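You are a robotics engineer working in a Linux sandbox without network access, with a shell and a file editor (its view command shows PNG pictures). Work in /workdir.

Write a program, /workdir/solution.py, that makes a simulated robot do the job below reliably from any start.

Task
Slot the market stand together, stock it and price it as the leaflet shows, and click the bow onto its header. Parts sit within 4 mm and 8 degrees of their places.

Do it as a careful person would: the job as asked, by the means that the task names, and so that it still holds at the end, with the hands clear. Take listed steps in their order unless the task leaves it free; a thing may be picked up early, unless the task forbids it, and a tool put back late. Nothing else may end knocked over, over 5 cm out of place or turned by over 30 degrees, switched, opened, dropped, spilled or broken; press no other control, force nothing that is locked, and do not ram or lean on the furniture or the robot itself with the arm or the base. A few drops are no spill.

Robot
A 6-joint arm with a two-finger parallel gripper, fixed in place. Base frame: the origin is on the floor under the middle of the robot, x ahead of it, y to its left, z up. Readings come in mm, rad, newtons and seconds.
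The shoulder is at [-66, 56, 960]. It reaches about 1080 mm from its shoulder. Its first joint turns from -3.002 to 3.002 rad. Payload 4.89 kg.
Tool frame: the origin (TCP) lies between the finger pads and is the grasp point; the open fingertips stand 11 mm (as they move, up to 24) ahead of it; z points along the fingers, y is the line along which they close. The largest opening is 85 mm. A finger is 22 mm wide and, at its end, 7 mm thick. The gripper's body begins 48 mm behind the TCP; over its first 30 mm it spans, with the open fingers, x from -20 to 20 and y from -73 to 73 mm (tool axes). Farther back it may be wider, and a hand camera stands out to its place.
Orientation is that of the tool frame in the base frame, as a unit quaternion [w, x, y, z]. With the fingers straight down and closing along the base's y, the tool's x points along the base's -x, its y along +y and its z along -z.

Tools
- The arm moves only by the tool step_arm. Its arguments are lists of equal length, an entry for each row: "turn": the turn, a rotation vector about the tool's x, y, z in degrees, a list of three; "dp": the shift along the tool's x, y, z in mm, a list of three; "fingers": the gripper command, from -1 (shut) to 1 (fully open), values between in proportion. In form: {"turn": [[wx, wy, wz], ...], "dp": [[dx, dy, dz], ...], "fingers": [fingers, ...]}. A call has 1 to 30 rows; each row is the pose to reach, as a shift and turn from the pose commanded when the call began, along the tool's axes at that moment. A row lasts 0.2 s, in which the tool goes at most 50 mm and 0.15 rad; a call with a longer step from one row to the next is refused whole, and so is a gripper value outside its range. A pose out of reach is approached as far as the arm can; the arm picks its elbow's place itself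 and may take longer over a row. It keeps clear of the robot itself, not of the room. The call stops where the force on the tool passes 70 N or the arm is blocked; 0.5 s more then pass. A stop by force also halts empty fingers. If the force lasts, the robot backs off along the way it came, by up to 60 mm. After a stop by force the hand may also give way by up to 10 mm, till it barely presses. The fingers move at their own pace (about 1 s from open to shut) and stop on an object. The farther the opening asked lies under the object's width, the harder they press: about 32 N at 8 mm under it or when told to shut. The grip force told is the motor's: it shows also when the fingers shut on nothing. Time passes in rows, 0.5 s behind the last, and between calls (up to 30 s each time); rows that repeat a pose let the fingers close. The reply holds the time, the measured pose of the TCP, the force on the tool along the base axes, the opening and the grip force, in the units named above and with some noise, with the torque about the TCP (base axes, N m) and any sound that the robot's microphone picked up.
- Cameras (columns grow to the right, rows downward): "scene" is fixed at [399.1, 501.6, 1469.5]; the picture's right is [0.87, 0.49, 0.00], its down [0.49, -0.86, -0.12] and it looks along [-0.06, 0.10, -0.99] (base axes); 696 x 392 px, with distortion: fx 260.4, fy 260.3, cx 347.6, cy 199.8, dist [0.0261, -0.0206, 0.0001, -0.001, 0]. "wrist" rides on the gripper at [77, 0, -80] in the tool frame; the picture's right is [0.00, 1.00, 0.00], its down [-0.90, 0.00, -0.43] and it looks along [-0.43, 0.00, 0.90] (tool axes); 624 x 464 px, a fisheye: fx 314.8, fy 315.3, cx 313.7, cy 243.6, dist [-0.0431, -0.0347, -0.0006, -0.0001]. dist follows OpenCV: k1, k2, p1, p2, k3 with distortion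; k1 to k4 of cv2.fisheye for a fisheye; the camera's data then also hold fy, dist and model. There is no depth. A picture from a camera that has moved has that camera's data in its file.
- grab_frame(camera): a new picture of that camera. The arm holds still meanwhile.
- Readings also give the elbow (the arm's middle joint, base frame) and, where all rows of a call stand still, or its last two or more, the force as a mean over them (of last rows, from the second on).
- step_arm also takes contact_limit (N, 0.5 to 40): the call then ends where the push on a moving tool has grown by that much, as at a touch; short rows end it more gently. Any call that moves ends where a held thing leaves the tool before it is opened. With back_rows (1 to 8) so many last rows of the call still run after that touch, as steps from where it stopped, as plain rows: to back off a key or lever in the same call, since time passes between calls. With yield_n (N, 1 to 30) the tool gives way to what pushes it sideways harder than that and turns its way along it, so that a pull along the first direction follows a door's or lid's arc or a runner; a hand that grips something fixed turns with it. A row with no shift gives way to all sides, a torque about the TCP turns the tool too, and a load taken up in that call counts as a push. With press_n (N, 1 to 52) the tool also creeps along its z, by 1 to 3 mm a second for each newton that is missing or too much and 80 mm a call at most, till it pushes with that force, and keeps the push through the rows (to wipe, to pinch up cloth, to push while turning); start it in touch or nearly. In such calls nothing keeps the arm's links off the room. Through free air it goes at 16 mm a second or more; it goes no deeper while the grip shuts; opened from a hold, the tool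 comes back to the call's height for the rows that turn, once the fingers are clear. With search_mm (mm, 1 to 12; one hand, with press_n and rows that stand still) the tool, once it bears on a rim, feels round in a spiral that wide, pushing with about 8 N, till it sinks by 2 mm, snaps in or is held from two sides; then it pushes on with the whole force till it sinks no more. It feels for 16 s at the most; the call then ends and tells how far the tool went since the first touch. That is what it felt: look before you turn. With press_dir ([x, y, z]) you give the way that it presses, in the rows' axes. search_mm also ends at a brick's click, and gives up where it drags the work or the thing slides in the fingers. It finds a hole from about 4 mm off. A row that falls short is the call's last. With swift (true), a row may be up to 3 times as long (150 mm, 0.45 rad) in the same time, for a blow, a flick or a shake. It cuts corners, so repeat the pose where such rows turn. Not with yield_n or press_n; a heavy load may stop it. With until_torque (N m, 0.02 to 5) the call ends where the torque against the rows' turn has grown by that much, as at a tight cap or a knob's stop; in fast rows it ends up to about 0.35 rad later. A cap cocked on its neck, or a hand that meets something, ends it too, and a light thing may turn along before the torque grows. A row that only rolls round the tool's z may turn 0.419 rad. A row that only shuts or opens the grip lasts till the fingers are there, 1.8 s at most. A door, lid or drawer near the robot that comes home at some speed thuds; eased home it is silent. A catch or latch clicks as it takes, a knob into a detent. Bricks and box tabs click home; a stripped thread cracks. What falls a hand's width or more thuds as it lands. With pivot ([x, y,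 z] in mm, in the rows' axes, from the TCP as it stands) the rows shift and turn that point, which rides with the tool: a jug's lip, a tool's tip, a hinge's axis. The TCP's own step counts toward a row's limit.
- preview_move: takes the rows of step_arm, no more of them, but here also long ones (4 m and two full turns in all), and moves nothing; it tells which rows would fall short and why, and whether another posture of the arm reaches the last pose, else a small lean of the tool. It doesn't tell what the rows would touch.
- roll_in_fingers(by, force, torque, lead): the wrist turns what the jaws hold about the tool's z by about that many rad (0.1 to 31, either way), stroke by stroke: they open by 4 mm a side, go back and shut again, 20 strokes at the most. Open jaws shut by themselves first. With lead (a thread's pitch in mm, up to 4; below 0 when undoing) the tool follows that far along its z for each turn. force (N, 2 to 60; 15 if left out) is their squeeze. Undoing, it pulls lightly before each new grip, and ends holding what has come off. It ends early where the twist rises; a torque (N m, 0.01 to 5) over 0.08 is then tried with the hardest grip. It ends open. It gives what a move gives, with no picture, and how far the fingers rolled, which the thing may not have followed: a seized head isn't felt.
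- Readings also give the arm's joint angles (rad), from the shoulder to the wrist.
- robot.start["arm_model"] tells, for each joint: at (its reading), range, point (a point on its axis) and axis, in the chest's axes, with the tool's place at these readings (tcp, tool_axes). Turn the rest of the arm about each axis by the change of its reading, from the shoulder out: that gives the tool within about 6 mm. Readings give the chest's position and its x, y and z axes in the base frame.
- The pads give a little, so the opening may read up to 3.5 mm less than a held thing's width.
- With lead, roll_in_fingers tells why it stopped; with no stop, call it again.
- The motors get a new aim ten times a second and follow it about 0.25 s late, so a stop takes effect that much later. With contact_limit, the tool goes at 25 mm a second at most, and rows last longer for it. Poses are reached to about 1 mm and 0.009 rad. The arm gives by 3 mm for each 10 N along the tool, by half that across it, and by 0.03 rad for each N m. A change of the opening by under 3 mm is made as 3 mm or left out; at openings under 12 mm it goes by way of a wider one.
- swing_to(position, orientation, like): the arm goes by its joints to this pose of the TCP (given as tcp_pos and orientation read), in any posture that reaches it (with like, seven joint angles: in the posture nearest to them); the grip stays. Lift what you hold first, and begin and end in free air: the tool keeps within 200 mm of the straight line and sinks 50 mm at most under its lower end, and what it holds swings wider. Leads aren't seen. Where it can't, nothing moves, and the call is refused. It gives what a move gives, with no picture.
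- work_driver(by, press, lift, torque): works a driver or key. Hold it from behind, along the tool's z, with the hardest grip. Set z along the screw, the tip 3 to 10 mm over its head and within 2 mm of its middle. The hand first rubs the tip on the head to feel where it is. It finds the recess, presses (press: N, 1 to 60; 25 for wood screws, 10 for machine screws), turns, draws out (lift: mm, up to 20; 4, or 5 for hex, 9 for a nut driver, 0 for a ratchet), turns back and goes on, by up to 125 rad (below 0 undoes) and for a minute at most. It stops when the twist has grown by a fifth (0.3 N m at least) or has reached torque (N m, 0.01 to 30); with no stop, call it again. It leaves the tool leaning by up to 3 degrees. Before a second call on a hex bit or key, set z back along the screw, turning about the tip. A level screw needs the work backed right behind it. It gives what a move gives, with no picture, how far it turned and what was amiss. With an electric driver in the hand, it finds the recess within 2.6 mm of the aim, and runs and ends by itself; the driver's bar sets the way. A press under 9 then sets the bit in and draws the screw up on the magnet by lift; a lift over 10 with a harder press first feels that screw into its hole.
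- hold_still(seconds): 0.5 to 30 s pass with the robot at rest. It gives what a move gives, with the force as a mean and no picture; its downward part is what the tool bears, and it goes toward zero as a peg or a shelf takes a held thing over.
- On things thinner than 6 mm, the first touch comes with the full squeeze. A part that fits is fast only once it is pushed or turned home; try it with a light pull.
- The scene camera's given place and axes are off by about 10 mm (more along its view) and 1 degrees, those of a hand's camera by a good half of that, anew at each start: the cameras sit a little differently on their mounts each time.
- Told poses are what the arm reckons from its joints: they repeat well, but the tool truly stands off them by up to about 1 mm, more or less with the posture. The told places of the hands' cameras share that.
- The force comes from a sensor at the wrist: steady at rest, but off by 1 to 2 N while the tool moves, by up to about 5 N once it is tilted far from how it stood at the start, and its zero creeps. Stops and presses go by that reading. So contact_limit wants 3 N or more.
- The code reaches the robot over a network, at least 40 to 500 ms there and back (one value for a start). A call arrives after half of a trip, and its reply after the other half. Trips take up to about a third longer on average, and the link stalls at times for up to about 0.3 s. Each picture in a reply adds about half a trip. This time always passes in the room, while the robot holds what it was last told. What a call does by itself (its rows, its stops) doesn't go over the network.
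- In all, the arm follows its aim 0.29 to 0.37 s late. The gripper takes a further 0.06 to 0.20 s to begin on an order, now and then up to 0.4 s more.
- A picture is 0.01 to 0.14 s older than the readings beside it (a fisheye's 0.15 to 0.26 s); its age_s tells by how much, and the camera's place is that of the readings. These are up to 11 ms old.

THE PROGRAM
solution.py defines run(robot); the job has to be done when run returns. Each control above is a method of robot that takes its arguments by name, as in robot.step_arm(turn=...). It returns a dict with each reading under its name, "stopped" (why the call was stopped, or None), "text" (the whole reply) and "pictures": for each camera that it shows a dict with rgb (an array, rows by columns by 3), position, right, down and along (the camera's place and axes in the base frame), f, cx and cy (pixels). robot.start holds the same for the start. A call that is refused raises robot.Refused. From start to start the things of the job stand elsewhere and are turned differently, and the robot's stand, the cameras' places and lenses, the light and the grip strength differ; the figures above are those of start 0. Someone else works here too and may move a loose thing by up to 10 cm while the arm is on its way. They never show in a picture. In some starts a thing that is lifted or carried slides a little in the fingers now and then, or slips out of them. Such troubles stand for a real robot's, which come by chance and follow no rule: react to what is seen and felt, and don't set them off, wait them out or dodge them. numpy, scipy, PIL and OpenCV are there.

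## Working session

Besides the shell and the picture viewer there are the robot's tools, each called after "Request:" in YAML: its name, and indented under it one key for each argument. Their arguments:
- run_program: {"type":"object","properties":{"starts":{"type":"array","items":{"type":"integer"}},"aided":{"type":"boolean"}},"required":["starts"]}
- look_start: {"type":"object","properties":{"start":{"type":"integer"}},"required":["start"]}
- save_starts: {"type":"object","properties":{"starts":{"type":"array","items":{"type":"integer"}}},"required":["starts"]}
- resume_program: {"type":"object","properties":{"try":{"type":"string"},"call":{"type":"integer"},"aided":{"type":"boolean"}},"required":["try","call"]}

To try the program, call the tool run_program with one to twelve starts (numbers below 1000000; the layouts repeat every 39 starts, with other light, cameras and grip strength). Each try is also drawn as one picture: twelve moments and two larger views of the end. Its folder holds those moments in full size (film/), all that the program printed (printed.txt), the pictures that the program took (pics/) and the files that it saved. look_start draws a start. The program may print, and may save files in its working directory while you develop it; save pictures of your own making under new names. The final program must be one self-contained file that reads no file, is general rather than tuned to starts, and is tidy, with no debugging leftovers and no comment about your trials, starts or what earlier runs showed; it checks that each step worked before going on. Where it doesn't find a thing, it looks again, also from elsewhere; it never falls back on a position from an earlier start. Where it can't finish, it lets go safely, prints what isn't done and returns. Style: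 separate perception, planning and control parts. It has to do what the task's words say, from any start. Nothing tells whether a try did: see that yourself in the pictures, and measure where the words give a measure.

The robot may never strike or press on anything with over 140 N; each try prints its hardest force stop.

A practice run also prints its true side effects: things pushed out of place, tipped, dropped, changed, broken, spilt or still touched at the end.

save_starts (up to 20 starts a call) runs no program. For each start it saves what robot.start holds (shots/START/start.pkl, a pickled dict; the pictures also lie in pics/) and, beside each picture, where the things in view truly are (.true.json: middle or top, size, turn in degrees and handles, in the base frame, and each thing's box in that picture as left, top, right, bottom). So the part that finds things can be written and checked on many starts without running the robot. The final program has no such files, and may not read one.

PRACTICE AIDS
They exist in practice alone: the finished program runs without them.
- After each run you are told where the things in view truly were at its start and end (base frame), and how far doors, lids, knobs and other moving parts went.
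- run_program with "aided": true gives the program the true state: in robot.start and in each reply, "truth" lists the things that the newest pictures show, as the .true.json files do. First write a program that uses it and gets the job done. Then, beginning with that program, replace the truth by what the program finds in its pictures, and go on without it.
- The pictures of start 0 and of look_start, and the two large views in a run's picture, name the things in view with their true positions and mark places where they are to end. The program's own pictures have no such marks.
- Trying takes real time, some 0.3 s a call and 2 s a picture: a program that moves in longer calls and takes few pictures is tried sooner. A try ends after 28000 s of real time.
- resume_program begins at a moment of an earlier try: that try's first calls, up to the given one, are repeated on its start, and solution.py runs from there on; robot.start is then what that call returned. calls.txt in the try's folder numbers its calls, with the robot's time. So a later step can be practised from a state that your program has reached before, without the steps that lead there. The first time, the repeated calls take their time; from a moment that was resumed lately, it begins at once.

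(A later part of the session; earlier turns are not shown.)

```bash
cd /workdir && wc -l src/*.py && cat src/p1*.py src/p2*.py
```

```text
   86 src/p1.py
  269 src/p2.py
  491 src/p3.py
  299 src/p4.py
   64 src/p5.py
  350 src/p6.py
 1559 total
"""Builds, stocks and prices the market stand as its leaflet shows, and clicks the bow on.

Lengths are in mm and angles in degrees. A pose is a 4 x 4 matrix in the robot's base frame.
A part's own frame has its origin in the middle of its underside; once the part is in the
stand, x points to the stand's right, y to its back and z up.
"""
import collections
import functools
import itertools
import math

import cv2
import numpy as np
from scipy import ndimage
from scipy.spatial.transform import Rotation

# ======================================================================================
# Geometry
# ======================================================================================

X, Y, Z = np.eye(3)
inv = np.linalg.inv


def unit(v):
    v = np.asarray(v, float)
    return v / np.maximum(np.linalg.norm(v, axis=-1, keepdims=True), 1e-9)


def pose_of(axes, origin):
    pose = np.tile(np.eye(4), np.shape(axes)[:-2] + (1, 1))
    pose[..., :3, :3], pose[..., :3, 3] = axes, origin
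    return pose


def shift(*offset):
    return pose_of(np.eye(3), np.ravel(offset))


def turn(axis, degrees):
    return pose_of(Rotation.from_rotvec(np.multiply(axis, math.radians(degrees))).as_matrix(), 0)


def twist(step):
    """The small motion with this shift (mm) and rotation vector (degrees)."""
    return pose_of(Rotation.from_rotvec(np.radians(step[..., 3:])).as_matrix(), step[..., :3])


def apply(pose, points):
    return np.asarray(points, float) @ pose[:3, :3].T + pose[:3, 3]


def apply_all(poses, points):
    return points @ np.swapaxes(poses[..., :3, :3], -1, -2) + poses[..., None, :3, 3]


def rotation_between(a, b):
    """The rotation vector (degrees) that turns pose a into pose b, along a's axes."""
    return np.degrees(Rotation.from_matrix(a[:3, :3].T @ b[:3, :3]).as_rotvec())


def distance(a, b):
    return float(np.linalg.norm(a[:3, 3] - b[:3, 3]))


def angle(a, b):
    return float(np.linalg.norm(rotation_between(a, b)))


def blend(a, b, share):
    axes = (a @ turn(rotation_between(a, b), share))[:3, :3]
    return pose_of(axes, a[:3, 3] + share * (b[:3, 3] - a[:3, 3]))


def yaw_of(pose):
    return math.degrees(math.atan2(pose[1, 0], pose[0, 0]))


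def lean_of(pose):
    return math.degrees(math.acos(np.clip(pose[2, 2], -1, 1)))


def at_height(pose, z):
    return shift(Z * (z - pose[2, 3])) @ pose


# ======================================================================================
# The kit: shapes of its parts, and their places as the leaflet shows them
# ======================================================================================

TABLE = 760.0


def box(x0, x1, y0, y1, z0, z1):
    """A solid is two opposite corners and the number of axes in which it is round."""
    return [x0, y0, z0, x1, y1, z1, 0]


def drum(radius, z0, z1):
    return [-radius, -radius, z0, radius, radius, z1, 2]


def ball(x, y, z, radius):
    return [x - radius, y - radius, z - radius, x + radius, y + radius, z + radius, 3]


def loop(corners, dark=0):
    """Edge samples (point, tangent, direction to the darker side) round a polygon."""
    corners = np.asarray(corners, float)
    return np.vstack([line(a, b, dark * np.cross(Z, unit(b - a)))
                      for a, b in zip(corners, np.roll(corners, -1, 0))])


def line(a, b, dark=(0, 0, 0)):
    a, b = np.asarray(a, float), np.asarray(b, float)
    length = np.linalg.norm(b - a)
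    count = max(3, int(1.4 * math.sqrt(length)))
    points = a + np.outer(np.linspace(0, 1, count + 2)[1:-1], b - a)
    return np.hstack([points, np.tile(np.r_[unit(b - a), dark], (count, 1))])


def rectangle(x, y, z, width, depth, dark=0):
    return loop([(x + i * width / 2, y + j * depth / 2, z)
                 for i, j in ((-1, -1), (1, -1), (1, 1), (-1, 1))], dark)


def circle(x, y, z, radius, dark=0, count=32):
    around = np.arange(count) * 2 * math.pi / count
    out = np.column_stack([np.cos(around), np.sin(around), 0 * around])
    return np.hstack([out * radius + (x, y, z), np.cross(Z, out), -dark * out])


def plate(outline, thickness, normal):
    """The edges of an upright plate whose outline is given as (along, up) pairs."""
    along, half = (Y if normal[0] else X), normal * thickness / 2
    corners = np.array([a * along + z * Z for a, z in outline])
    return np.vstack([loop(corners - half), loop(corners + half)]
                     + [line(c - half, c + half) for c in corners])


def slab(width, depth, height):
    return plate([(-width / 2, 0), (width / 2, 0), (width / 2, height), (-width / 2, height)], depth, Y)


def surface_points(solid, spacing):
    low, high, round_in = np.asarray(solid[:3], float), np.asarray(solid[3:6], float), int(solid[6])
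    ticks = [np.linspace(a, b, int((b - a) / spacing) + 2) for a, b in zip(low, high)]
    grid = np.stack(np.meshgrid(*ticks), -1).reshape(-1, 3)
    points = grid[((grid == low) | (grid == high)).any(1)] - (low + high) / 2
    if round_in:
        points[:, :round_in] = unit(points[:, :round_in]) * np.abs(points[:, :round_in]).max(1, keepdims=True)
    return points + (low + high) / 2


def scattered(points, count):
    """So many of the points, each as far as can be from those before it."""
    chosen, gaps = [], np.full(len(points), np.inf)
    for _ in range(count):
        chosen.append(points[gaps.argmax()])
        gaps = np.minimum(gaps, np.linalg.norm(points - chosen[-1], axis=1))
    return np.array(chosen)


def blocked(eye, points, solids):
    """Which of the sight lines from eye to points pass through one of the solids."""
    way = (points - eye)[:, None]
    way = np.where(np.abs(way) < 1e-6, 1e-6, way)
    low, high = (solids[:, :3] + 0.3 - eye) / way, (solids[:, 3:6] - 0.3 - eye) / way
    first, last = np.minimum(low, high).max(2), np.maximum(low, high).min(2)
    if solids[:, 6].any():
        rounded = np.arange(3) < solids[:, 6:]
        start, way = (eye - (solids[:, :3] + solids[:, 3:6]) / 2) * rounded, way * rounded
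        pace = (way ** 2).sum(2) + 1e-12
        nearest = -(way * start).sum(2) / pace
        spread = nearest ** 2 - ((start ** 2).sum(1) - ((solids[:, 3] - solids[:, 0]) / 2 - 0.4) ** 2) / pace
        spread = np.sign(spread) * np.sqrt(np.abs(spread))
        first, last = np.maximum(first, nearest - spread), np.minimum(last, nearest + spread)
    return ((first < last) & (first < 1) & (last > 0)).any(1)


class Shape:
    """Solids, their sharp edges, and the round walls and balls that show as contours.

    Its spots are a sample of points just under the surface; they are coloured up to the height of a cap.
    """

    def __init__(self, solids, edges, walls=(), cap=math.inf):
        self.solids, self.edges, self.walls = np.array(solids, float), np.vstack(edges), walls
        self.low, self.high = self.solids[:, :3].min(0), self.solids[:, 3:6].max(0)
        self.middle = (self.low + self.high) / 2
        self.hulls = [surface_points(solid, 6) for solid in self.solids]
        self.skin = np.vstack(self.hulls)
        spots = scattered(self.skin, 100)
        self.spots = spots + 1.5 * np.sign(self.middle - spots) * (self.high - self.low > 8)
        self.coloured = self.spots[:, 2] < cap

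    def outline(self, eye):
        """The edge samples, with the contours as they are seen from this point.

        An edge beyond a face that is seen nearly edge-on is left out, as it is easily taken for the near one.
        """
        edges, out = self.edges, math.hypot(eye[0], eye[1])
        for axis in np.flatnonzero(self.high - self.low < 8):
            grazed = 0.2 * np.linalg.norm(eye - self.middle) * np.eye(3)[axis]
            edges = edges[~blocked(eye + grazed, edges[:, :3], self.solids) & ~blocked(eye - grazed, edges[:, :3], self.solids)]
        edges = [edges]
        for (radius, z0, z1), sign in itertools.product(self.walls, (-1, 1)):
            if out > radius + 3:
                bearing = math.atan2(eye[1], eye[0]) + sign * math.acos(radius / out)
                foot = radius * np.array([math.cos(bearing), math.sin(bearing), 0])
                edges.append(line(foot + z0 * Z, foot + z1 * Z))
        for solid in self.solids[self.solids[:, 6] == 3]:
            centre, radius = (solid[:3] + solid[3:6]) / 2, (solid[3] - solid[0]) / 2
            near, sight = radius / max(np.linalg.norm(eye - centre), radius + 1), unit(eye - centre)
            across = unit(np.cross(sight, Z) + 1e-6 * X)
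            ring = circle(0, 0, radius * near, radius * math.sqrt(1 - near ** 2), count=int(radius ** 2 / 10) + 3)
            ring = (ring.reshape(-1, 3) @ np.array([across, np.cross(sight, across), sight])).reshape(-1, 9)
            ring[:, :3] += centre
            edges.append(ring[~blocked(eye, 3 * ring[:, :3] - 2 * eye, self.solids)])
        return np.vstack(edges)


SIDE_X = 112.0                      # the sides stand this far left and right of the middle
SHELF_Y = (-64.4, -2.7, 59.0)       # front, middle and back shelf
STEP_Z = (41.0, 76.0, 111.0)        # the steps that they rest on, above a side's underside
RISER_Y = (-101.4, -34.0, 28.2, 93.4)
STRIP_Y, HEADER_Y = -105.0, 103.0
SIDE_Z = 7.0                        # a side's underside above the base's
WELL_X, WELL_Z = (-78.75, -26.25, 26.25), 4.0
CARD_X, CARD_Y = 78.2, -8.0


def side_shape():
    outline = [(-80, 0), (-80, 11), (-114.3, 11), (-114.3, 33), (-108.6, 33), (-108.6, 22), (-101.4, 22)]
    solids = [box(-3, 3, -80, 80, 0, 11), box(-3, 3, -114.3, 112.6, 11, 22), box(-3, 3, -114.3, -108.6, 22, 33),
              box(-3, 3, 93.4, 112.6, 22, 206.5), box(-3, 3, 93.4, 99.4, 206.5, 231),
              box(-3, 3, 106.6, 112.6, 206.5, 231)]
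    for y, z, front, back in zip(SHELF_Y, STEP_Z, RISER_Y, RISER_Y[1:]):
        outline += [(front, z), (y - 12, z), (y - 12, z + 12), (y + 12, z + 12), (y + 12, z), (back, z)]
        solids += [box(-3, 3, front, back, 22, z), box(-3, 3, y - 12, y + 12, z, z + 12)]
    outline += [(93.4, 231), (99.4, 231), (99.4, 206.5), (106.6, 206.5), (106.6, 231), (112.6, 231),
                (112.6, 11), (80, 11), (80, 0)]
    return Shape(solids, [plate(outline, 6, X)])


def board_shape(height, notch):
    """The name strip or the header: a board with a notch underneath for each side."""
    outline = [(-128, height), (-128, 0)]
    for x in (-SIDE_X, SIDE_X):
        outline += [(x - 3.6, 0), (x - 3.6, notch), (x + 3.6, notch), (x + 3.6, 0)]
    return Shape([box(-128, 128, -3, 3, 0, height)], [plate(outline + [(128, 0), (128, height)], 6, Y)])


def clip_shape(width=17.6):
    """The bow's clip; it narrows with the bow when that is squeezed."""
    return Shape([box(-width / 2, width / 2, -6.1, 6.1, 0, 27.5)], [slab(width, 12.2, 27.5), slab(width, 12.2, 11.5)])


BASE = Shape([box(-135, 135, -116, 116, 0, 18)],
             [slab(270, 232, 18)] + [rectangle(x, 0, 18, 9, 164, dark=1) for x in (-SIDE_X, SIDE_X)])
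SIDE = side_shape()
STRIP = board_shape(26, 8)
HEADER = board_shape(62, 12)
SHELF = Shape([box(-128, 128, -28, 28, 0, 14)],
              [slab(256, 56, 14), rectangle(CARD_X, CARD_Y, 14, 47, 5, dark=1)]
              + [rectangle(x, 0, 14, 9, 27, dark=1) for x in (-SIDE_X, SIDE_X)]
              + [circle(x, 0, 14, 21.75, dark=1) for x in WELL_X])
CARD = Shape([box(-22, 22, -1, 1, 0, 48)], [slab(44, 2, 48)])
FIZZER = Shape([drum(20, 0, 24), ball(0, 0, 24, 20)], [circle(0, 0, 0, 20)], walls=[(20, 0, 24)])
CANDLE = Shape([drum(20, 0, 50)], [circle(0, 0, 0, 20), circle(0, 0, 49.5, 19.8)], walls=[(20, 0, 49)])
LOTION = Shape([drum(20, 0, 46), drum(15, 46, 50), drum(12, 50, 72)],
               [circle(0, 0, 0, 20), circle(0, 0, 46, 20), circle(0, 0, 71.5, 11.8), circle(0, 0, 52.5, 12.2)],
               walls=[(20, 0, 46), (12, 53, 71)], cap=52)
BOW = Shape(list(clip_shape().solids) + [ball(*lobe) for lobe in (
    (-30, 6, 20, 6), (-29, -5, 15, 5), (-29, 3, 39, 9), (-28, -1, 29, 11), (-26, -6, 49, 9), (-23, 0, 29, 10),
    (-23, -3, 52, 11), (-18, -2, 50, 10), (-17, -11, 58, 5), (-15, 1, 32, 8), (-10, 4, 57, 9), (-1, 3, 50, 9),
    (0, 4, 60, 10), (1, 1, 43, 9), (3, -2, 31, 7), (12, 1, 48, 11), (14, 1, 55, 11), (18, 9, 55, 6), (21, 0, 33, 10),
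    (25, -5, 51, 9), (26, 6, 25, 5), (26, -2, 44, 12), (29, 4, 36, 7), (31, -1, 27, 9), (32, 6, 20, 5))],
            [clip_shape().edges])

RACK_X, RACK_Y = (-127.9, -91.8), -31.6
HOLDER_X, HOLDER_Y = (-45.0, 12.0, 69.0), -134.2
STRIP_STORE, HEADER_STORE, STUB = (0, 109, 8), (0, 138, 8), (123.7, -112.0, 8)
TRAY = Shape([box(-144.7, 144.7, -149, 149, 0, 8), box(120.7, 126.7, -127, -97, 8, 26)]
             + [box(x - 9, x + 9, RACK_Y - 90, RACK_Y + 90, 8, 20) for x in RACK_X]
             + [box(x - 26.5, x + 26.5, HOLDER_Y - 6, HOLDER_Y + 6, 8, 21.5) for x in HOLDER_X]
             + [box(x - 10, x + 10, y - 8, y + 8, 8, 20) for x in (-70, 70) for y in (109, 138)],
             [slab(289.4, 298, 8), slab(6, 30, 18) + np.r_[STUB, np.zeros(6)]]
             + [rectangle(x, RACK_Y, 20, *size) for x in RACK_X for size in ((18, 180), (8.5, 164, 1))]
             + [rectangle(x, HOLDER_Y, 21.5, *size) for x in HOLDER_X for size in ((53, 12), (47, 5, 1))])


def leaflet_shape():
    """The leaflet leans back by 14 degrees; its printed frames help to find it."""
    sheet = np.vstack([rectangle(0, 156.5, 0, 420, 297), rectangle(134.5, 67.5, 0, 119, 105, dark=1),
                       line((-200, 143, 0), (200, 143, 0)), line((-200, 274, 0), (200, 274, 0))]
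                      + [line((x, 18, 0), (x, 274, 0)) for x in (-67, 67)]
                      + [circle(x, y, 0, 10, dark=1, count=8) for x in (100, 123, 146) for y in (39, 66, 93)])
    leaning = (sheet.reshape(-1, 3) @ turn(X, 76)[:3, :3].T).reshape(-1, 9)
    return Shape([box(-210, 210, z / 4 + 0.5, z / 4 + 8, z - 12, z) for z in range(12, 301, 12)], [leaning])


LEAFLET = leaflet_shape()


# How far a thing at rest strays from where it is expected: three shifts and three turns.
PLAY = {BASE: (3, 3, 0, 0, 0, 1), TRAY: (3, 3, 0, 0, 0, 1), SIDE: (2, 3, 0, 0, 1.5, 1), STRIP: (3, 2, 0, 1.5, 0, 1),
        HEADER: (3, 2, 0, 2, 0, 1), SHELF: (3, 3, 0, 0, 0, 1.5), CARD: (2, 2, 0, 3, 0, 2), BOW: (2, 1.5, 0.5, 1, 1, 1),
        FIZZER: (3, 3, 0, 0, 0, 0), CANDLE: (3, 3, 0, 0, 0, 0), LOTION: (3, 3, 0, 0, 0, 0)}
LYING_PLAY = (3, 3, 2, 4, 4, 5)

# Where the tray holds things that can't stand by themselves.
RACKS = {SIDE: [shift(x, RACK_Y, 8) for x in RACK_X], STRIP: [shift(STRIP_STORE)], HEADER: [shift(HEADER_STORE)],
         CARD: [shift(x, HOLDER_Y, 8) for x in HOLDER_X],
         BOW: [shift(STUB) @ shift(0, 0, 8.3) @ turn(Z, yaw) for yaw in (90, -90)]}

# The leaflet's shelves from front to back: the kind of goods, their colours from left to right, the card's colour.
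STOCK = (("fizzer", FIZZER, ("pink", "blue", "yellow"), "yellow"),
         ("candle", CANDLE, ("green", "orange", "purple"), "green"),
         ("lotion", LOTION, ("blue", "pink", "green"), "blue"))


class Place:
    """Where a part belongs: on one other place's part, or across two of them."""

    def __init__(self, name, shape, colour, supports, offset):
        self.name, self.shape, self.colour, self.supports, self.offset = name, shape, colour, supports, offset
        self.part = None

    @property
    def pose(self):
        poses = [(place.pose if place.part is None else place.part.pose) for place in self.supports]
        if len(poses) == 1:
            return poses[0] @ shift(self.offset)
        left, right = (apply(pose, self.offset) for pose in poses)
        return shift((left + right) / 2) @ turn(Z, math.degrees(math.atan2(*(right - left)[1::-1])))


def leaflet_places(base):
    """All places, in the order of the leaflet's steps."""
    foot = Place("base", BASE, None, [], None)
    foot.part = base
    sides = [Place(f"{name} side", SIDE, None, [foot], (x, 0, SIDE_Z))
             for name, x in (("left", -SIDE_X), ("right", SIDE_X))]
    strip = Place("name strip", STRIP, "teal", sides, (0, STRIP_Y, 14))
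    shelves = [Place(f"{name} shelf", SHELF, None, sides, (0, y, z))
               for name, y, z in zip(("front", "middle", "back"), SHELF_Y, STEP_Z)]
    goods = [Place(f"{colour} {kind}", shape, colour, [shelf], (x, 0, WELL_Z + 1.2 * (shape is FIZZER)))
             for shelf, (kind, shape, colours, _) in zip(shelves, STOCK) for colour, x in zip(colours, WELL_X)]
    cards = [Place(f"{colour} card", CARD, colour, [shelf], (CARD_X, CARD_Y, WELL_Z))
             for shelf, (*_, colour) in zip(shelves, STOCK)]
    header = Place("header", HEADER, "pink", sides, (0, HEADER_Y, 194.5))
    return [*sides, strip, *shelves, *goods, *cards, header, Place("bow", BOW, "pink", [header], (0, 0, 51))]
```

```bash
cd /workdir && cat src/p3*.py
```

```text
# ======================================================================================
# Perception
# ======================================================================================


COLOURS = {"yellow": (0.42, 1.3, 0.17, 0.7), "orange": (0.66, 1.5, -0.17, 0.13),    # ranges of warmth and tint
           "pink": (0.1, 1.0, -1.1, -0.16), "purple": (-0.5, 0.22, -0.8, -0.22),
           "blue": (-1.1, -0.1, -0.18, 0.09), "green": (-0.2, 0.44, 0.18, 0.9), "teal": (-0.7, 0.02, 0.1, 0.4)}


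def likeness(rgb, colour):
    """How well white-balanced pixels match a colour, from 0 to 1.

    Shade and light bounced off the wood change a pixel's warmth but hardly its green or magenta tint.
    """
    level = np.abs(rgb).mean(-1)
    warmth, tint = rgb @ (0.883, -0.035, -0.848) / (level + 25), rgb @ (-0.469, 1.0, -0.531) / (level + 6)
    cold, warm, magenta, green = COLOURS[colour]
    inside = np.minimum(np.minimum(warmth - cold, warm - warmth), np.minimum(tint - magenta, green - tint))
    return np.clip(inside / 0.12 + 0.5, 0, 1)


class Thing:
    """Something with a shape, and where it was last seen (pose is None while that is unknown)."""

    def __init__(self, name, shape, colour=None, pose=None):
        self.name, self.shape, self.colour, self.pose = name, shape, colour, pose

    @property
    def middle(self):
        return apply(self.pose, self.shape.middle)

    @property
    def play(self):
        return np.array(PLAY[self.shape] if lean_of(self.pose) < 15 else LYING_PLAY, float)

    @property
    def pivot(self):
        """An upright frame at the thing's middle."""
        return shift(self.middle) @ turn(Z, yaw_of(self.pose))


def tip_depth(opening):
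    """How far the fingertips stand ahead of the TCP."""
    return math.sqrt(57.1 ** 2 - (opening / 2 - 5.2) ** 2) - 32.7


def finger_boxes(opening):
    """The two fingers in the tool frame: pad, rib, and the chains of boxes that stand for their links."""
    tip, half = tip_depth(opening), opening / 2
    one = [box(-11, 11, half, half + 7.5, tip - 38, tip), box(-7, 7, half, half + 14, tip - 40, tip - 6)]
    for wide, start, end in ((19.5, (half + 7.5, tip - 44.5), (12.7, -77)),
                             (14, (half + 7.5, tip - 44.5), (half + 25.5, tip - 51)),
                             (14, (half + 25.5, tip - 51), (56 + 0.25 * min(half, 28), -64 - 0.55 * half))):
        one += [box(-wide, wide, y - 6.5, y + 6.5, z - 6.5, z + 8.5)
                for y, z in np.linspace(start, end, 2 + int(math.dist(start, end) / 10))]
    return np.array([[b[0], min(side * b[1], side * b[4]), b[2], b[3], max(side * b[1], side * b[4]), b[5], 0]
                     for b in one for side in (1, -1)])


class Camera:
    """What has been learnt about the wrist camera: its mounting error and its colour cast."""

    def __init__(self):
        self.mount, self.white = np.eye(4), np.ones(3, np.float32)


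class Picture:
    def __init__(self, data, camera, hand, opening):
        self.camera, self.hand = camera, hand
        self.fingers = np.vstack([finger_boxes(opening), box(-20, 20, -40, 40, -90, -48)]) + box(-2, 2, -2, 2, -2, 2)
        u, _, v = np.linalg.svd(np.column_stack([data["right"], data["down"], data["along"]]))
        self.told = pose_of(u @ v, data["position"])
        self.focal, self.centre = np.array([data["f"], data["fy"]]), np.array([data["cx"], data["cy"]])
        self.lens = np.r_[data["dist"][3::-1], 1]
        self.image = cv2.GaussianBlur(data["rgb"].astype(np.float32), (0, 0), 0.6)

    @property
    def pose(self):
        return self.told @ self.camera.mount

    def pixels(self, local):
        """Where points given in the camera's frame show in the picture."""
        out = np.maximum(np.hypot(local[..., 0], local[..., 1]), 1e-9)
        off_axis = np.minimum(np.arctan2(out, local[..., 2]), 1.3)
        scale = off_axis * np.polyval(self.lens, off_axis ** 2) / out
        return local[..., :2] * scale[..., None] * self.focal + self.centre

    def project(self, points):
        return self.pixels(apply(inv(self.pose), points))

    def rays(self, pixels):
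        flat = (np.asarray(pixels, float) - self.centre) / self.focal
        off_axis = bent = np.linalg.norm(flat, axis=-1, keepdims=True)
        for _ in range(12):
            off_axis = np.minimum(bent / np.polyval(self.lens, off_axis ** 2), 1.3)
        return np.concatenate([unit(flat) * np.sin(off_axis), np.cos(off_axis)], -1) @ self.pose[:3, :3].T

    def framed(self, pixels):
        return (((pixels > 4) & (pixels < np.array(self.image.shape[1::-1]) - 5)).all(-1)
                & (np.linalg.norm(pixels - self.centre, axis=-1) < 0.93 * self.focal[0]))

    def colours(self, pixels):
        pixels = np.asarray(pixels, np.float32)
        return cv2.remap(self.image, pixels[..., 0], pixels[..., 1], cv2.INTER_CUBIC, borderMode=cv2.BORDER_REPLICATE)

    def shows(self, points, things):
        """Which points are in the picture and hidden by neither the hand nor one of the things."""
        seen, eye = self.framed(self.project(points)), self.pose[:3, 3]
        screens = [(t.pose, t.shape.solids) for t in things if t.pose is not None]
        for pose, solids in screens + [(self.hand, self.fingers)]:
            into = inv(pose)
            seen[seen] = ~blocked(apply(into, eye), apply(into, points[seen]), solids)
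        return seen


class Edges:
    """The colour edges that a picture has near a thing's outline, and how they tie to its pose."""

    PEAKS = 4

    def __init__(self, picture, thing, things, reach, pivot):
        to_camera = inv(picture.pose) @ thing.pose
        samples = thing.shape.outline(inv(to_camera)[:3, 3])
        samples = samples[picture.shows(apply(thing.pose, samples[:, :3]), things)]
        local = apply(to_camera, samples[:, :3])
        pixels = picture.pixels(local)
        slope = np.stack([(picture.pixels(local + 0.01 * axis) - pixels) / 0.01 for axis in (X, Y, Z)], -1)
        tangent = np.einsum("nij,nj->ni", slope, samples[:, 3:6] @ to_camera[:3, :3].T)
        tangent = unit(tangent)
        normal = tangent[:, ::-1] * (1, -1)
        by_camera = np.einsum("ni,nij->nj", normal, slope)
        to_pivot = inv(pivot) @ picture.pose
        by_pivot = by_camera @ to_pivot[:3, :3].T
        self.by_pose = np.hstack([by_pivot, np.radians(np.cross(apply(to_pivot, local), by_pivot))])
        self.by_mount = -np.hstack([by_camera, np.radians(np.cross(local, by_camera))])
        self.samples, self.pixels, self.normal = samples, pixels, normal
        self.offsets = self.weights = np.zeros((len(samples), self.PEAKS))
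        if len(samples):
            darker = np.sign((by_camera @ to_camera[:3, :3] * samples[:, 6:]).sum(1))
            self.measure(picture, pixels, tangent, normal, darker, thing.colour, reach)

    def measure(self, picture, pixels, tangent, normal, darker, colour, reach):
        steps = np.arange(-2 * int(reach) - 6, 2 * int(reach) + 7) / 2
        scan = pixels[:, None] + steps[:, None] * normal[:, None]
        profile = sum(picture.colours(scan + side * tangent[:, None]) for side in (-1, 0, 1)) / 3
        light = (np.abs(profile) / 255) ** 2.2
        strength = np.linalg.norm(light[:, 2:] - light[:, :-2], axis=2)
        before, at, after = strength[:, 1:-3], strength[:, 2:-2], strength[:, 3:-1]
        change = (profile[:, 4:-2] - profile[:, 2:-4]) / (profile[:, 3:-3].mean(2, keepdims=True) + 30)
        contrast = (change ** 2).sum(2)
        weight = contrast / (contrast + 0.045 ** 2) * (at > before) * (at >= after)
        weight *= change.sum(2) * darker[:, None] <= 0
        if colour is not None:
            own = likeness(profile / picture.camera.white, colour)
            weight *= 0.3 + 0.7 * np.maximum(own[:, :-6], own[:, 6:])
        place = steps[3:-3] + 0.25 * (after - before) / np.maximum(2 * at - before - after, 1e-9)
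        best = np.argsort(-weight / (1 + (steps[3:-3] / reach) ** 2), 1)[:, :self.PEAKS]
        self.offsets = np.clip(np.take_along_axis(place, best, 1), -2 * reach, 2 * reach)
        self.weights = np.take_along_axis(weight, best, 1)


def agree(slopes, offsets, weights, pull, guesses, widths):
    """Robust least squares from several guesses at once: the best step and each sample's support.

    The unknowns are scaled so that their prior has unit spread; pull is where that prior lies.
    """
    steps, slopes = np.asarray(guesses, np.float32), slopes.astype(np.float32)
    offsets, weights = offsets.astype(np.float32), weights.astype(np.float32)
    squares = (slopes[:, :, None] * slopes[:, None]).reshape(len(slopes), -1)
    size = slopes.shape[1]
    for width in widths:
        misses = offsets - (steps @ slopes.T)[..., None]
        support = weights * np.exp(-0.5 * (misses / width) ** 2)
        pick = support.argmax(2)[..., None]
        miss, support = (np.take_along_axis(a, pick, 2)[..., 0] for a in (misses, support))
        score = support.sum(1) - 0.5 * ((steps - pull) ** 2).sum(1)
        trust = support / max(width, 0.9) ** 2
        stiffness = (trust @ squares).reshape(-1, size, size) + np.eye(size)
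        force = (trust * miss) @ slopes + pull - steps
        steps = steps + np.linalg.solve(stiffness, force[..., None])[..., 0].astype(np.float32)
    return steps[score.argmax()].astype(float), support[score.argmax()]


WORTH = 12


def fit(group, pictures, things, spread, pivot=None):
    """Moves a rigid group of things onto the edges in the pictures; returns the share of its outline found.

    spread holds the expected error of the pose: three shifts and three turns about the pivot.
    The edges of one picture err together, so they count as only a few samples against that.
    """
    pivot = group[0].pivot if pivot is None else pivot
    spread, pull, support = np.array(spread, float), np.zeros(6), np.zeros(1)
    random, shape = np.random.default_rng(0), group[0].shape
    nearest = min(np.linalg.norm(group[0].middle - picture.pose[:3, 3]) for picture in pictures)
    stray = max(spread[:3].max(), math.radians(spread[3:].max()) * (shape.high - shape.middle).max())
    reach = np.clip(2.5 * stray * pictures[0].focal[0] / nearest, 4, 24)
    for count, scale, far, worth, widths in ((60, 1.2, reach, 50, (3, 2, 1.5, 1, 1)),
                                             (20, 0.6, reach, 40, (2, 1.5, 1, 1)), (0, 0, 3, WORTH, (1, 0.7, 0.7, 0.7))):
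        edges = [Edges(picture, thing, things, far, pivot) for picture in pictures for thing in group]
        slopes, offsets, weights = (np.vstack([getattr(e, key) for e in edges])
                                    for key in ("by_pose", "offsets", "weights"))
        if len(slopes) < 12:
            return 0.0
        guesses = np.vstack([np.zeros(6), scale * random.standard_normal((count, 6)) * (spread > 0)])
        share = min(1, worth * len(pictures) / len(slopes))
        step, support = agree(slopes * spread, offsets, share * weights, pull, guesses, widths)
        for thing in group:
            thing.pose = pivot @ twist(step * spread) @ inv(pivot) @ thing.pose
        pivot, pull = pivot @ twist(step * spread), pull - step
    return float(support.mean() / share)


def calibrate(camera, pictures, marks, things):
    """Finds the camera's mounting error together with the poses of flat things seen in all pictures."""
    spread = np.r_[[6, 6, 9, 0.7, 0.7, 0.7], np.tile([4, 4, 0, 0, 0, 1], len(marks))]
    random = np.random.default_rng(0)
    for count, reach, widths in ((60, 20, (8, 5, 4, 3, 2, 1.5)), (20, 10, (4, 3, 2, 1.5)), (0, 4, (1.5, 1, 0.7)),
                                 (0, 3, (0.7, 0.7, 0.7))):
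        slopes, offsets, weights = [], [], []
        for picture, (k, mark) in itertools.product(pictures, enumerate(marks, 1)):
            edges = Edges(picture, mark, things, reach, mark.pose)
            rows = np.zeros((len(edges.offsets), len(spread)))
            rows[:, :6], rows[:, 6 * k:6 * k + 6] = edges.by_mount, edges.by_pose
            slopes.append(rows * spread)
            offsets.append(edges.offsets)
            weights.append(edges.weights)
        guesses = np.vstack([0 * spread, reach / 20 * random.standard_normal((count, len(spread)))])
        step, support = agree(np.vstack(slopes), np.vstack(offsets), np.vstack(weights), 0, guesses, widths)
        step = (step * spread).reshape(-1, 6)
        camera.mount = camera.mount @ twist(step[0])
        for mark, own in zip(marks, step[1:]):
            mark.pose = mark.pose @ twist(own)
    return float(support.mean())


def balance_white(camera, pictures, shelves, things):
    """Takes the camera's colour cast from the white shelves, where they are not overexposed."""
    spots = np.vstack([apply(shelf.pose, [(x, y, 14.5) for x in (-101, -52, 0, 52, 101) for y in (-21, 21)])
                       for shelf in shelves])
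    seen = np.vstack([picture.colours(picture.project(spots)[None])[0][picture.shows(spots, things)]
                      for picture in pictures])
    white = np.median(seen[seen.max(1) <= max(235, np.percentile(seen.max(1), 10))], 0)
    camera.white = white / white.mean()


def plane_grid(frame, cells, cell):
    """The points of a square grid in the frame's level plane."""
    ticks = (np.arange(cells) - cells // 2) * cell
    return apply(frame, np.stack(np.meshgrid(ticks, ticks, [0]), -1)[:, :, 0])


def in_view(picture, grid, things):
    coarse = grid[2::4, 2::4]
    seen = picture.shows(coarse.reshape(-1, 3), things).reshape(coarse.shape[:2])
    return cv2.resize(cv2.erode(seen.astype(np.float32), np.ones((2, 2))), grid.shape[1::-1])


def find_outline(shape, pictures, frame, yaws, count, things=()):
    """The best places, apart from each other, for a flat shape whose top lies in the frame's plane."""
    cells, cell = 512, 3.0
    grid, field, views = plane_grid(frame, cells, cell), 0, 0.5
    for picture in pictures:
        image = np.log(picture.colours(picture.project(grid)).clip(0) + 20)
        doubled = ((np.gradient(image, axis=1) + 1j * np.gradient(image, axis=0)) ** 2).sum(2)
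        seen = in_view(picture, grid, things)
        field, views = field + seen * doubled / (np.abs(doubled) + 0.01), views + seen
    spectrum = np.fft.fft2(ndimage.gaussian_filter(field / views, 0.8))
    top = np.median(shape.edges[:, 2])
    edges = shape.edges[(np.abs(shape.edges[:, 5]) < 0.1) & (np.abs(shape.edges[:, 2] - top) < 7)]
    scores = []
    for yaw in yaws:
        spots, tangents = apply(turn(Z, yaw), edges[:, :3]), apply(turn(Z, yaw), edges[:, 3:6])
        template = np.zeros((cells, cells), complex)
        np.add.at(template, tuple(np.round(spots[:, 1::-1] / cell).astype(int).T), -(tangents @ (1, 1j, 0)) ** 2)
        scores.append(np.fft.ifft2(spectrum * np.fft.fft2(template).conj()).real.astype(np.float32) / len(edges))
    scores, turns, found = np.max(scores, 0), np.argmax(scores, 0), []
    for _ in range(count):
        best = np.unravel_index(scores.argmax(), scores.shape)
        pose = pose_of(frame[:3, :3], grid[best] - top * Z) @ turn(Z, yaws[turns[best]])
        found.append((scores[best], pose))
        scores[(np.abs(apply(inv(pose), grid)[..., :2]) < 0.85 * (shape.high - shape.low)[:2]).all(2)] = -1
    return found


def coverage(thing, pictures, things):
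    """How much of the thing, where it should show, has its colour; None if it shows too little."""
    spots, others = apply(thing.pose, thing.shape.spots[thing.shape.coloured]), [t for t in things if t is not thing]
    seen = np.concatenate([likeness(picture.colours(picture.project(spots)[None])[0] / picture.camera.white,
                                    thing.colour)[picture.shows(spots, others)] for picture in pictures])
    return float(seen.mean()) if len(seen) > len(spots) / 3 else None


def silhouette(picture, pose, hulls):
    cover = np.zeros(picture.image.shape[:2], np.uint8)
    for hull in hulls:
        cv2.fillConvexPoly(cover, cv2.convexHull(picture.project(apply(pose, hull)).round().astype(np.int32)), 1)
    return cover > 0


def evidence(picture, colour, things):
    """A map of where the picture speaks for (above zero) or against a thing of this colour."""
    votes = likeness(picture.image / picture.camera.white, colour) - 0.3
    screens = [(t.pose, t.shape.hulls, t.colour == colour or t.shape is LEAFLET) for t in things
               if t.pose is not None and t.shape not in (BASE, TRAY)]
    for pose, hulls, alike in screens + [(picture.hand, [surface_points(b, 20) for b in picture.fingers], False)]:
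        cover = silhouette(picture, pose, hulls)
        votes[cover] = -0.1 if alike else votes[cover].clip(0)
    votes[~picture.framed(np.indices(votes.shape[::-1]).T)] = 0
    return cv2.GaussianBlur(votes.astype(np.float32), (0, 0), 1)


def rests(shape):
    """The ways in which a shape may stand or lie on a level surface, with its middle over the origin."""
    tips = (0, 90) if shape.walls else (-90, 90)
    poses = [turn(Z, yaw) @ turn(X, tip) @ shift(-shape.middle)
             for tip in tips for yaw in range(0, 360 if tip else 1, 12)]
    return np.array([shift(0, 0, -apply(pose, shape.skin)[:, 2].min()) @ pose for pose in poses])


def colour_guesses(shape, pictures, maps, ground, count):
    """The poses, apart from each other, in which the shape lies best within the evidence for it."""

    def votes(points):
        pixels = [picture.project(points).round().astype(int) for picture in pictures]
        return sum(image[at[..., 1].clip(0, len(image) - 1), at[..., 0].clip(0, len(image.T) - 1)]
                   for image, at in zip(maps, pixels))

    lift = (shape.high - shape.low).min() / 2
    ground = ground[np.argsort(-votes(ground[:, None] + np.outer((0.5, 1, 1.5), lift * Z)).sum(1))[:400]]
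    poses = np.array([shift(spot) for spot in ground]) @ rests(shape)[:, None]
    scores = np.concatenate([votes(apply_all(some, shape.spots[:40])) @ np.where(shape.coloured[:40], 1, -1)
                             for some in poses])
    poses, guesses = np.vstack(poses), []
    for _ in range(count):
        guesses.append(poses[scores.argmax()])
        scores[np.abs(apply_all(poses - guesses[-1], shape.spots[:8])).max((1, 2)) < 22] = -np.inf
    return guesses


def find_coloured(thing, pictures, things, ground, guesses=()):
    """Gives a thing the pose that best explains the pictures; returns the share of its outline found.

    ground holds the points on which it may rest, guesses some poses to try beside those.
    """
    thing.pose, shape, trials = None, thing.shape, []
    maps = [evidence(picture, thing.colour, things) for picture in pictures]
    for thing.pose in list(guesses) + colour_guesses(shape, pictures, maps, ground, 10 if shape is BOW else 5):
        upright = lean_of(thing.pose) < 1
        if shape is BOW and not upright:
            fit([thing], pictures, things, (4, 4, 3, 5, 5, 6))
        support = fit([thing], pictures, things, thing.play)
        explained = sum(image[silhouette(picture, thing.pose, shape.hulls)].sum()
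                        for picture, image in zip(pictures, maps))
        trials.append((support * max(explained, 0) * (1.2 if upright else 1), support, thing.pose))
    _, support, thing.pose = max(trials, key=lambda trial: trial[0])
    return support


class Scene:
    """What is known of the things on the table."""

    def __init__(self):
        self.camera = Camera()
        self.base, self.tray, self.leaflet = Thing("base", BASE), Thing("tray", TRAY), Thing("leaflet", LEAFLET)
        self.places = leaflet_places(self.base)
        self.parts = [Thing(place.name, place.shape, place.colour) for place in self.places]
        self.things = [self.base, self.tray, self.leaflet] + self.parts

    @property
    def stand(self):
        return [self.base] + [place.part for place in self.places if place.part]

    def loose(self, *shapes):
        """The parts that are not yet in the stand, of these shapes and in their order."""
        return [part for shape in shapes for part in self.parts if part.shape is shape and part not in self.stand]

    def racks(self, shape):
        """The tray's places for this shape that no other part takes up."""
        poses = [self.tray.pose @ rack for rack in RACKS.get(shape, ())]
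        return [pose for pose in poses
                if all(part.pose is None or distance(part.pose, pose) > 12 for part in self.parts)]

    def find_base_and_tray(self, pictures, frame):
        """Sets both, with what the tray's racks may hold and a leaflet close behind; returns whether they show."""
        yaws = range(-45, 46, 2)
        [(score, base)] = find_outline(BASE, pictures, frame @ shift(0, 0, 18), yaws, 1)
        trays = [found for found in find_outline(TRAY, pictures, frame @ shift(0, 0, 16), yaws, 3)
                 if distance(found[1], base) > 250]
        note('base/tray', score, [t[0] for t in trays])  #DEV
        if score < 0.28 or not trays or trays[0][0] < 0.2:
            return False
        self.base.pose, self.tray.pose = base, at_height(trays[0][1], TABLE)
        self.leaflet.pose = base @ shift(-215, 125, 0)
        for part in self.loose(SIDE, STRIP, HEADER):
            part.pose = None
            part.pose = self.racks(part.shape)[0]
        return True

    def find_leaflet(self, pictures):
        """Places the leaflet, which the arm must keep clear of; unless it shows, it is taken to be close."""
        trials = [(0.4, self.leaflet.pose)]
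        for back, yaw in itertools.product((125, 150, 175), (0, -4, 4)):
            self.leaflet.pose = self.base.pose @ turn(Z, yaw) @ shift(-215, back, 0)
            trials.append((fit([self.leaflet], pictures, self.things, (12, 10, 0, 0, 0, 2)), self.leaflet.pose))
        support, self.leaflet.pose = max(trials, key=lambda trial: trial[0])
        note('leaflet', support, show(self.leaflet.pose, self.base.pose), self.camera.white)  #DEV

    def find_shelves(self, pictures):
        """Looks for the loose shelves that have no pose, at the heights of their rails, the base and the table."""
        yaws = [yaw + flip for yaw in range(-44, 45, 2) for flip in (0, 180)]
        for height in (30, 14):
            lost = [part for part in self.loose(SHELF) if part.pose is None]
            frame = at_height(self.base.pose, TABLE + height)
            for _, pose in find_outline(SHELF, pictures, frame, yaws, 5) if lost else ():
                if lost and all(t.pose is None or distance(t.pose, pose) > 40 for t in self.parts if t.shape is SHELF):
                    lost[0].pose = pose
                    if fit(lost[:1], pictures, self.things, (5, 5, 0, 0, 0, 2)) > 0.45:
                        lost.pop(0)
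                    else:
                        lost[0].pose = None

    def confirm(self, thing, pictures, scale=1.0):
        """Refines the pose of a thing at rest; if the pictures don't show it there, it is left as it was."""
        before = thing.pose
        support = fit([thing], pictures, self.things, scale * thing.play)
        colour = coverage(thing, pictures, self.things) if thing.colour else None
        note('  confirm', thing.name, '%.2f' % support, colour and round(colour, 2), show(thing.pose, before))  #DEV
        if support > 0.25 and (colour is None or colour > 0.3):
            return True
        thing.pose = before
        return False

    def find_in_racks(self, part, pictures):
        """Tries the free racks for a part, first those where most of its colour shows."""
        part.pose, trials = None, []
        for part.pose in self.racks(part.shape):
            trials.append((part.colour and coverage(part, pictures, self.things) or 0, part.pose))
        for _, part.pose in sorted(trials, key=lambda trial: -trial[0]):
            if self.confirm(part, pictures):
                return True
        part.pose = None
        return False

    def search(self, part, pictures, ground):
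        """Looks for a part wherever it may be; returns whether it was found."""
        part.pose = None
        if part.shape is SHELF:
            self.find_shelves(pictures)
        elif (part.shape is BOW or not self.find_in_racks(part, pictures)) and part.colour:
            support = find_coloured(part, pictures, self.things, ground, self.racks(BOW) if part.shape is BOW else ())
            colour = coverage(part, pictures, self.things) or 0
            note('  search', part.name, '%.2f %.2f' % (support, colour), show(part.pose, self.tray.pose))  #DEV
            if support < 0.3 or colour < 0.35:
                part.pose = None
            elif part.shape.walls and lean_of(part.pose) < 1:
                part.pose = pose_of(self.tray.pose[:3, :3], part.pose[:3, 3])
        return part.pose is not None

    def fit_in_hand(self, part, picture, opening):
        """Measures how a part has slid and swung between the pads; returns whether it shows there."""
        shape = clip_shape(17.6 * opening / 78) if part.shape is BOW else part.shape
        others, bite = [t for t in self.things if t is not part], picture.hand @ shift(0, 0, tip_depth(opening) - 9)
        swing, trials = 0.7 if part.shape.high.max() > 100 else 3, []
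        for scale, doubt in ((1, 0), (3, 0.12)):
            seen = Thing(part.name, shape, part.colour, part.pose)
            spread = (1.5 * scale, 0.4, 2 * scale, 0.4, swing * scale, 0.4)
            trials.append((fit([seen], [picture], others + [seen], spread, bite) - doubt, seen.pose))
        support, pose = max(trials, key=lambda trial: trial[0])
        note('  in hand %.2f' % support, show(inv(bite) @ pose @ inv(part.pose) @ bite), '%.2f' % trials[1][0])  #DEV
        part.pose = pose if support > 0.25 else part.pose
        return support > 0.3 or part.shape is not BOW

    def track_stand(self, pictures, scale=1.0):
        fit(self.stand, pictures, self.things, scale * np.array((1.5, 1.5, 0, 0, 0, 0.4)))

    def misfit(self, part, place, pictures):
        """How far a part is from its place, in mm and degrees; None if the pictures don't show it near there."""
        support = fit([part], pictures, self.things, (2, 2, 2, 3, 3, 3) if part.shape.high[0] < 50 and part.shape is not SIDE
                      else (2, 2, 2, 2, 1, 1))
        colour = coverage(part, pictures, self.things) if part.colour else None
        note('  misfit', part.name, '%.2f' % support, colour and round(colour, 2), show(part.pose, place.pose))  #DEV
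        if support < 0.25 or (colour is not None and colour < 0.3):
            return None
        off = inv(place.pose) @ part.pose
        turned = lean_of(off) if part.shape.walls else min(angle(off, turn(Z, yaw)) for yaw in (0, 180))
        return float(np.linalg.norm(apply(off, part.shape.middle) - part.shape.middle)), turned
```

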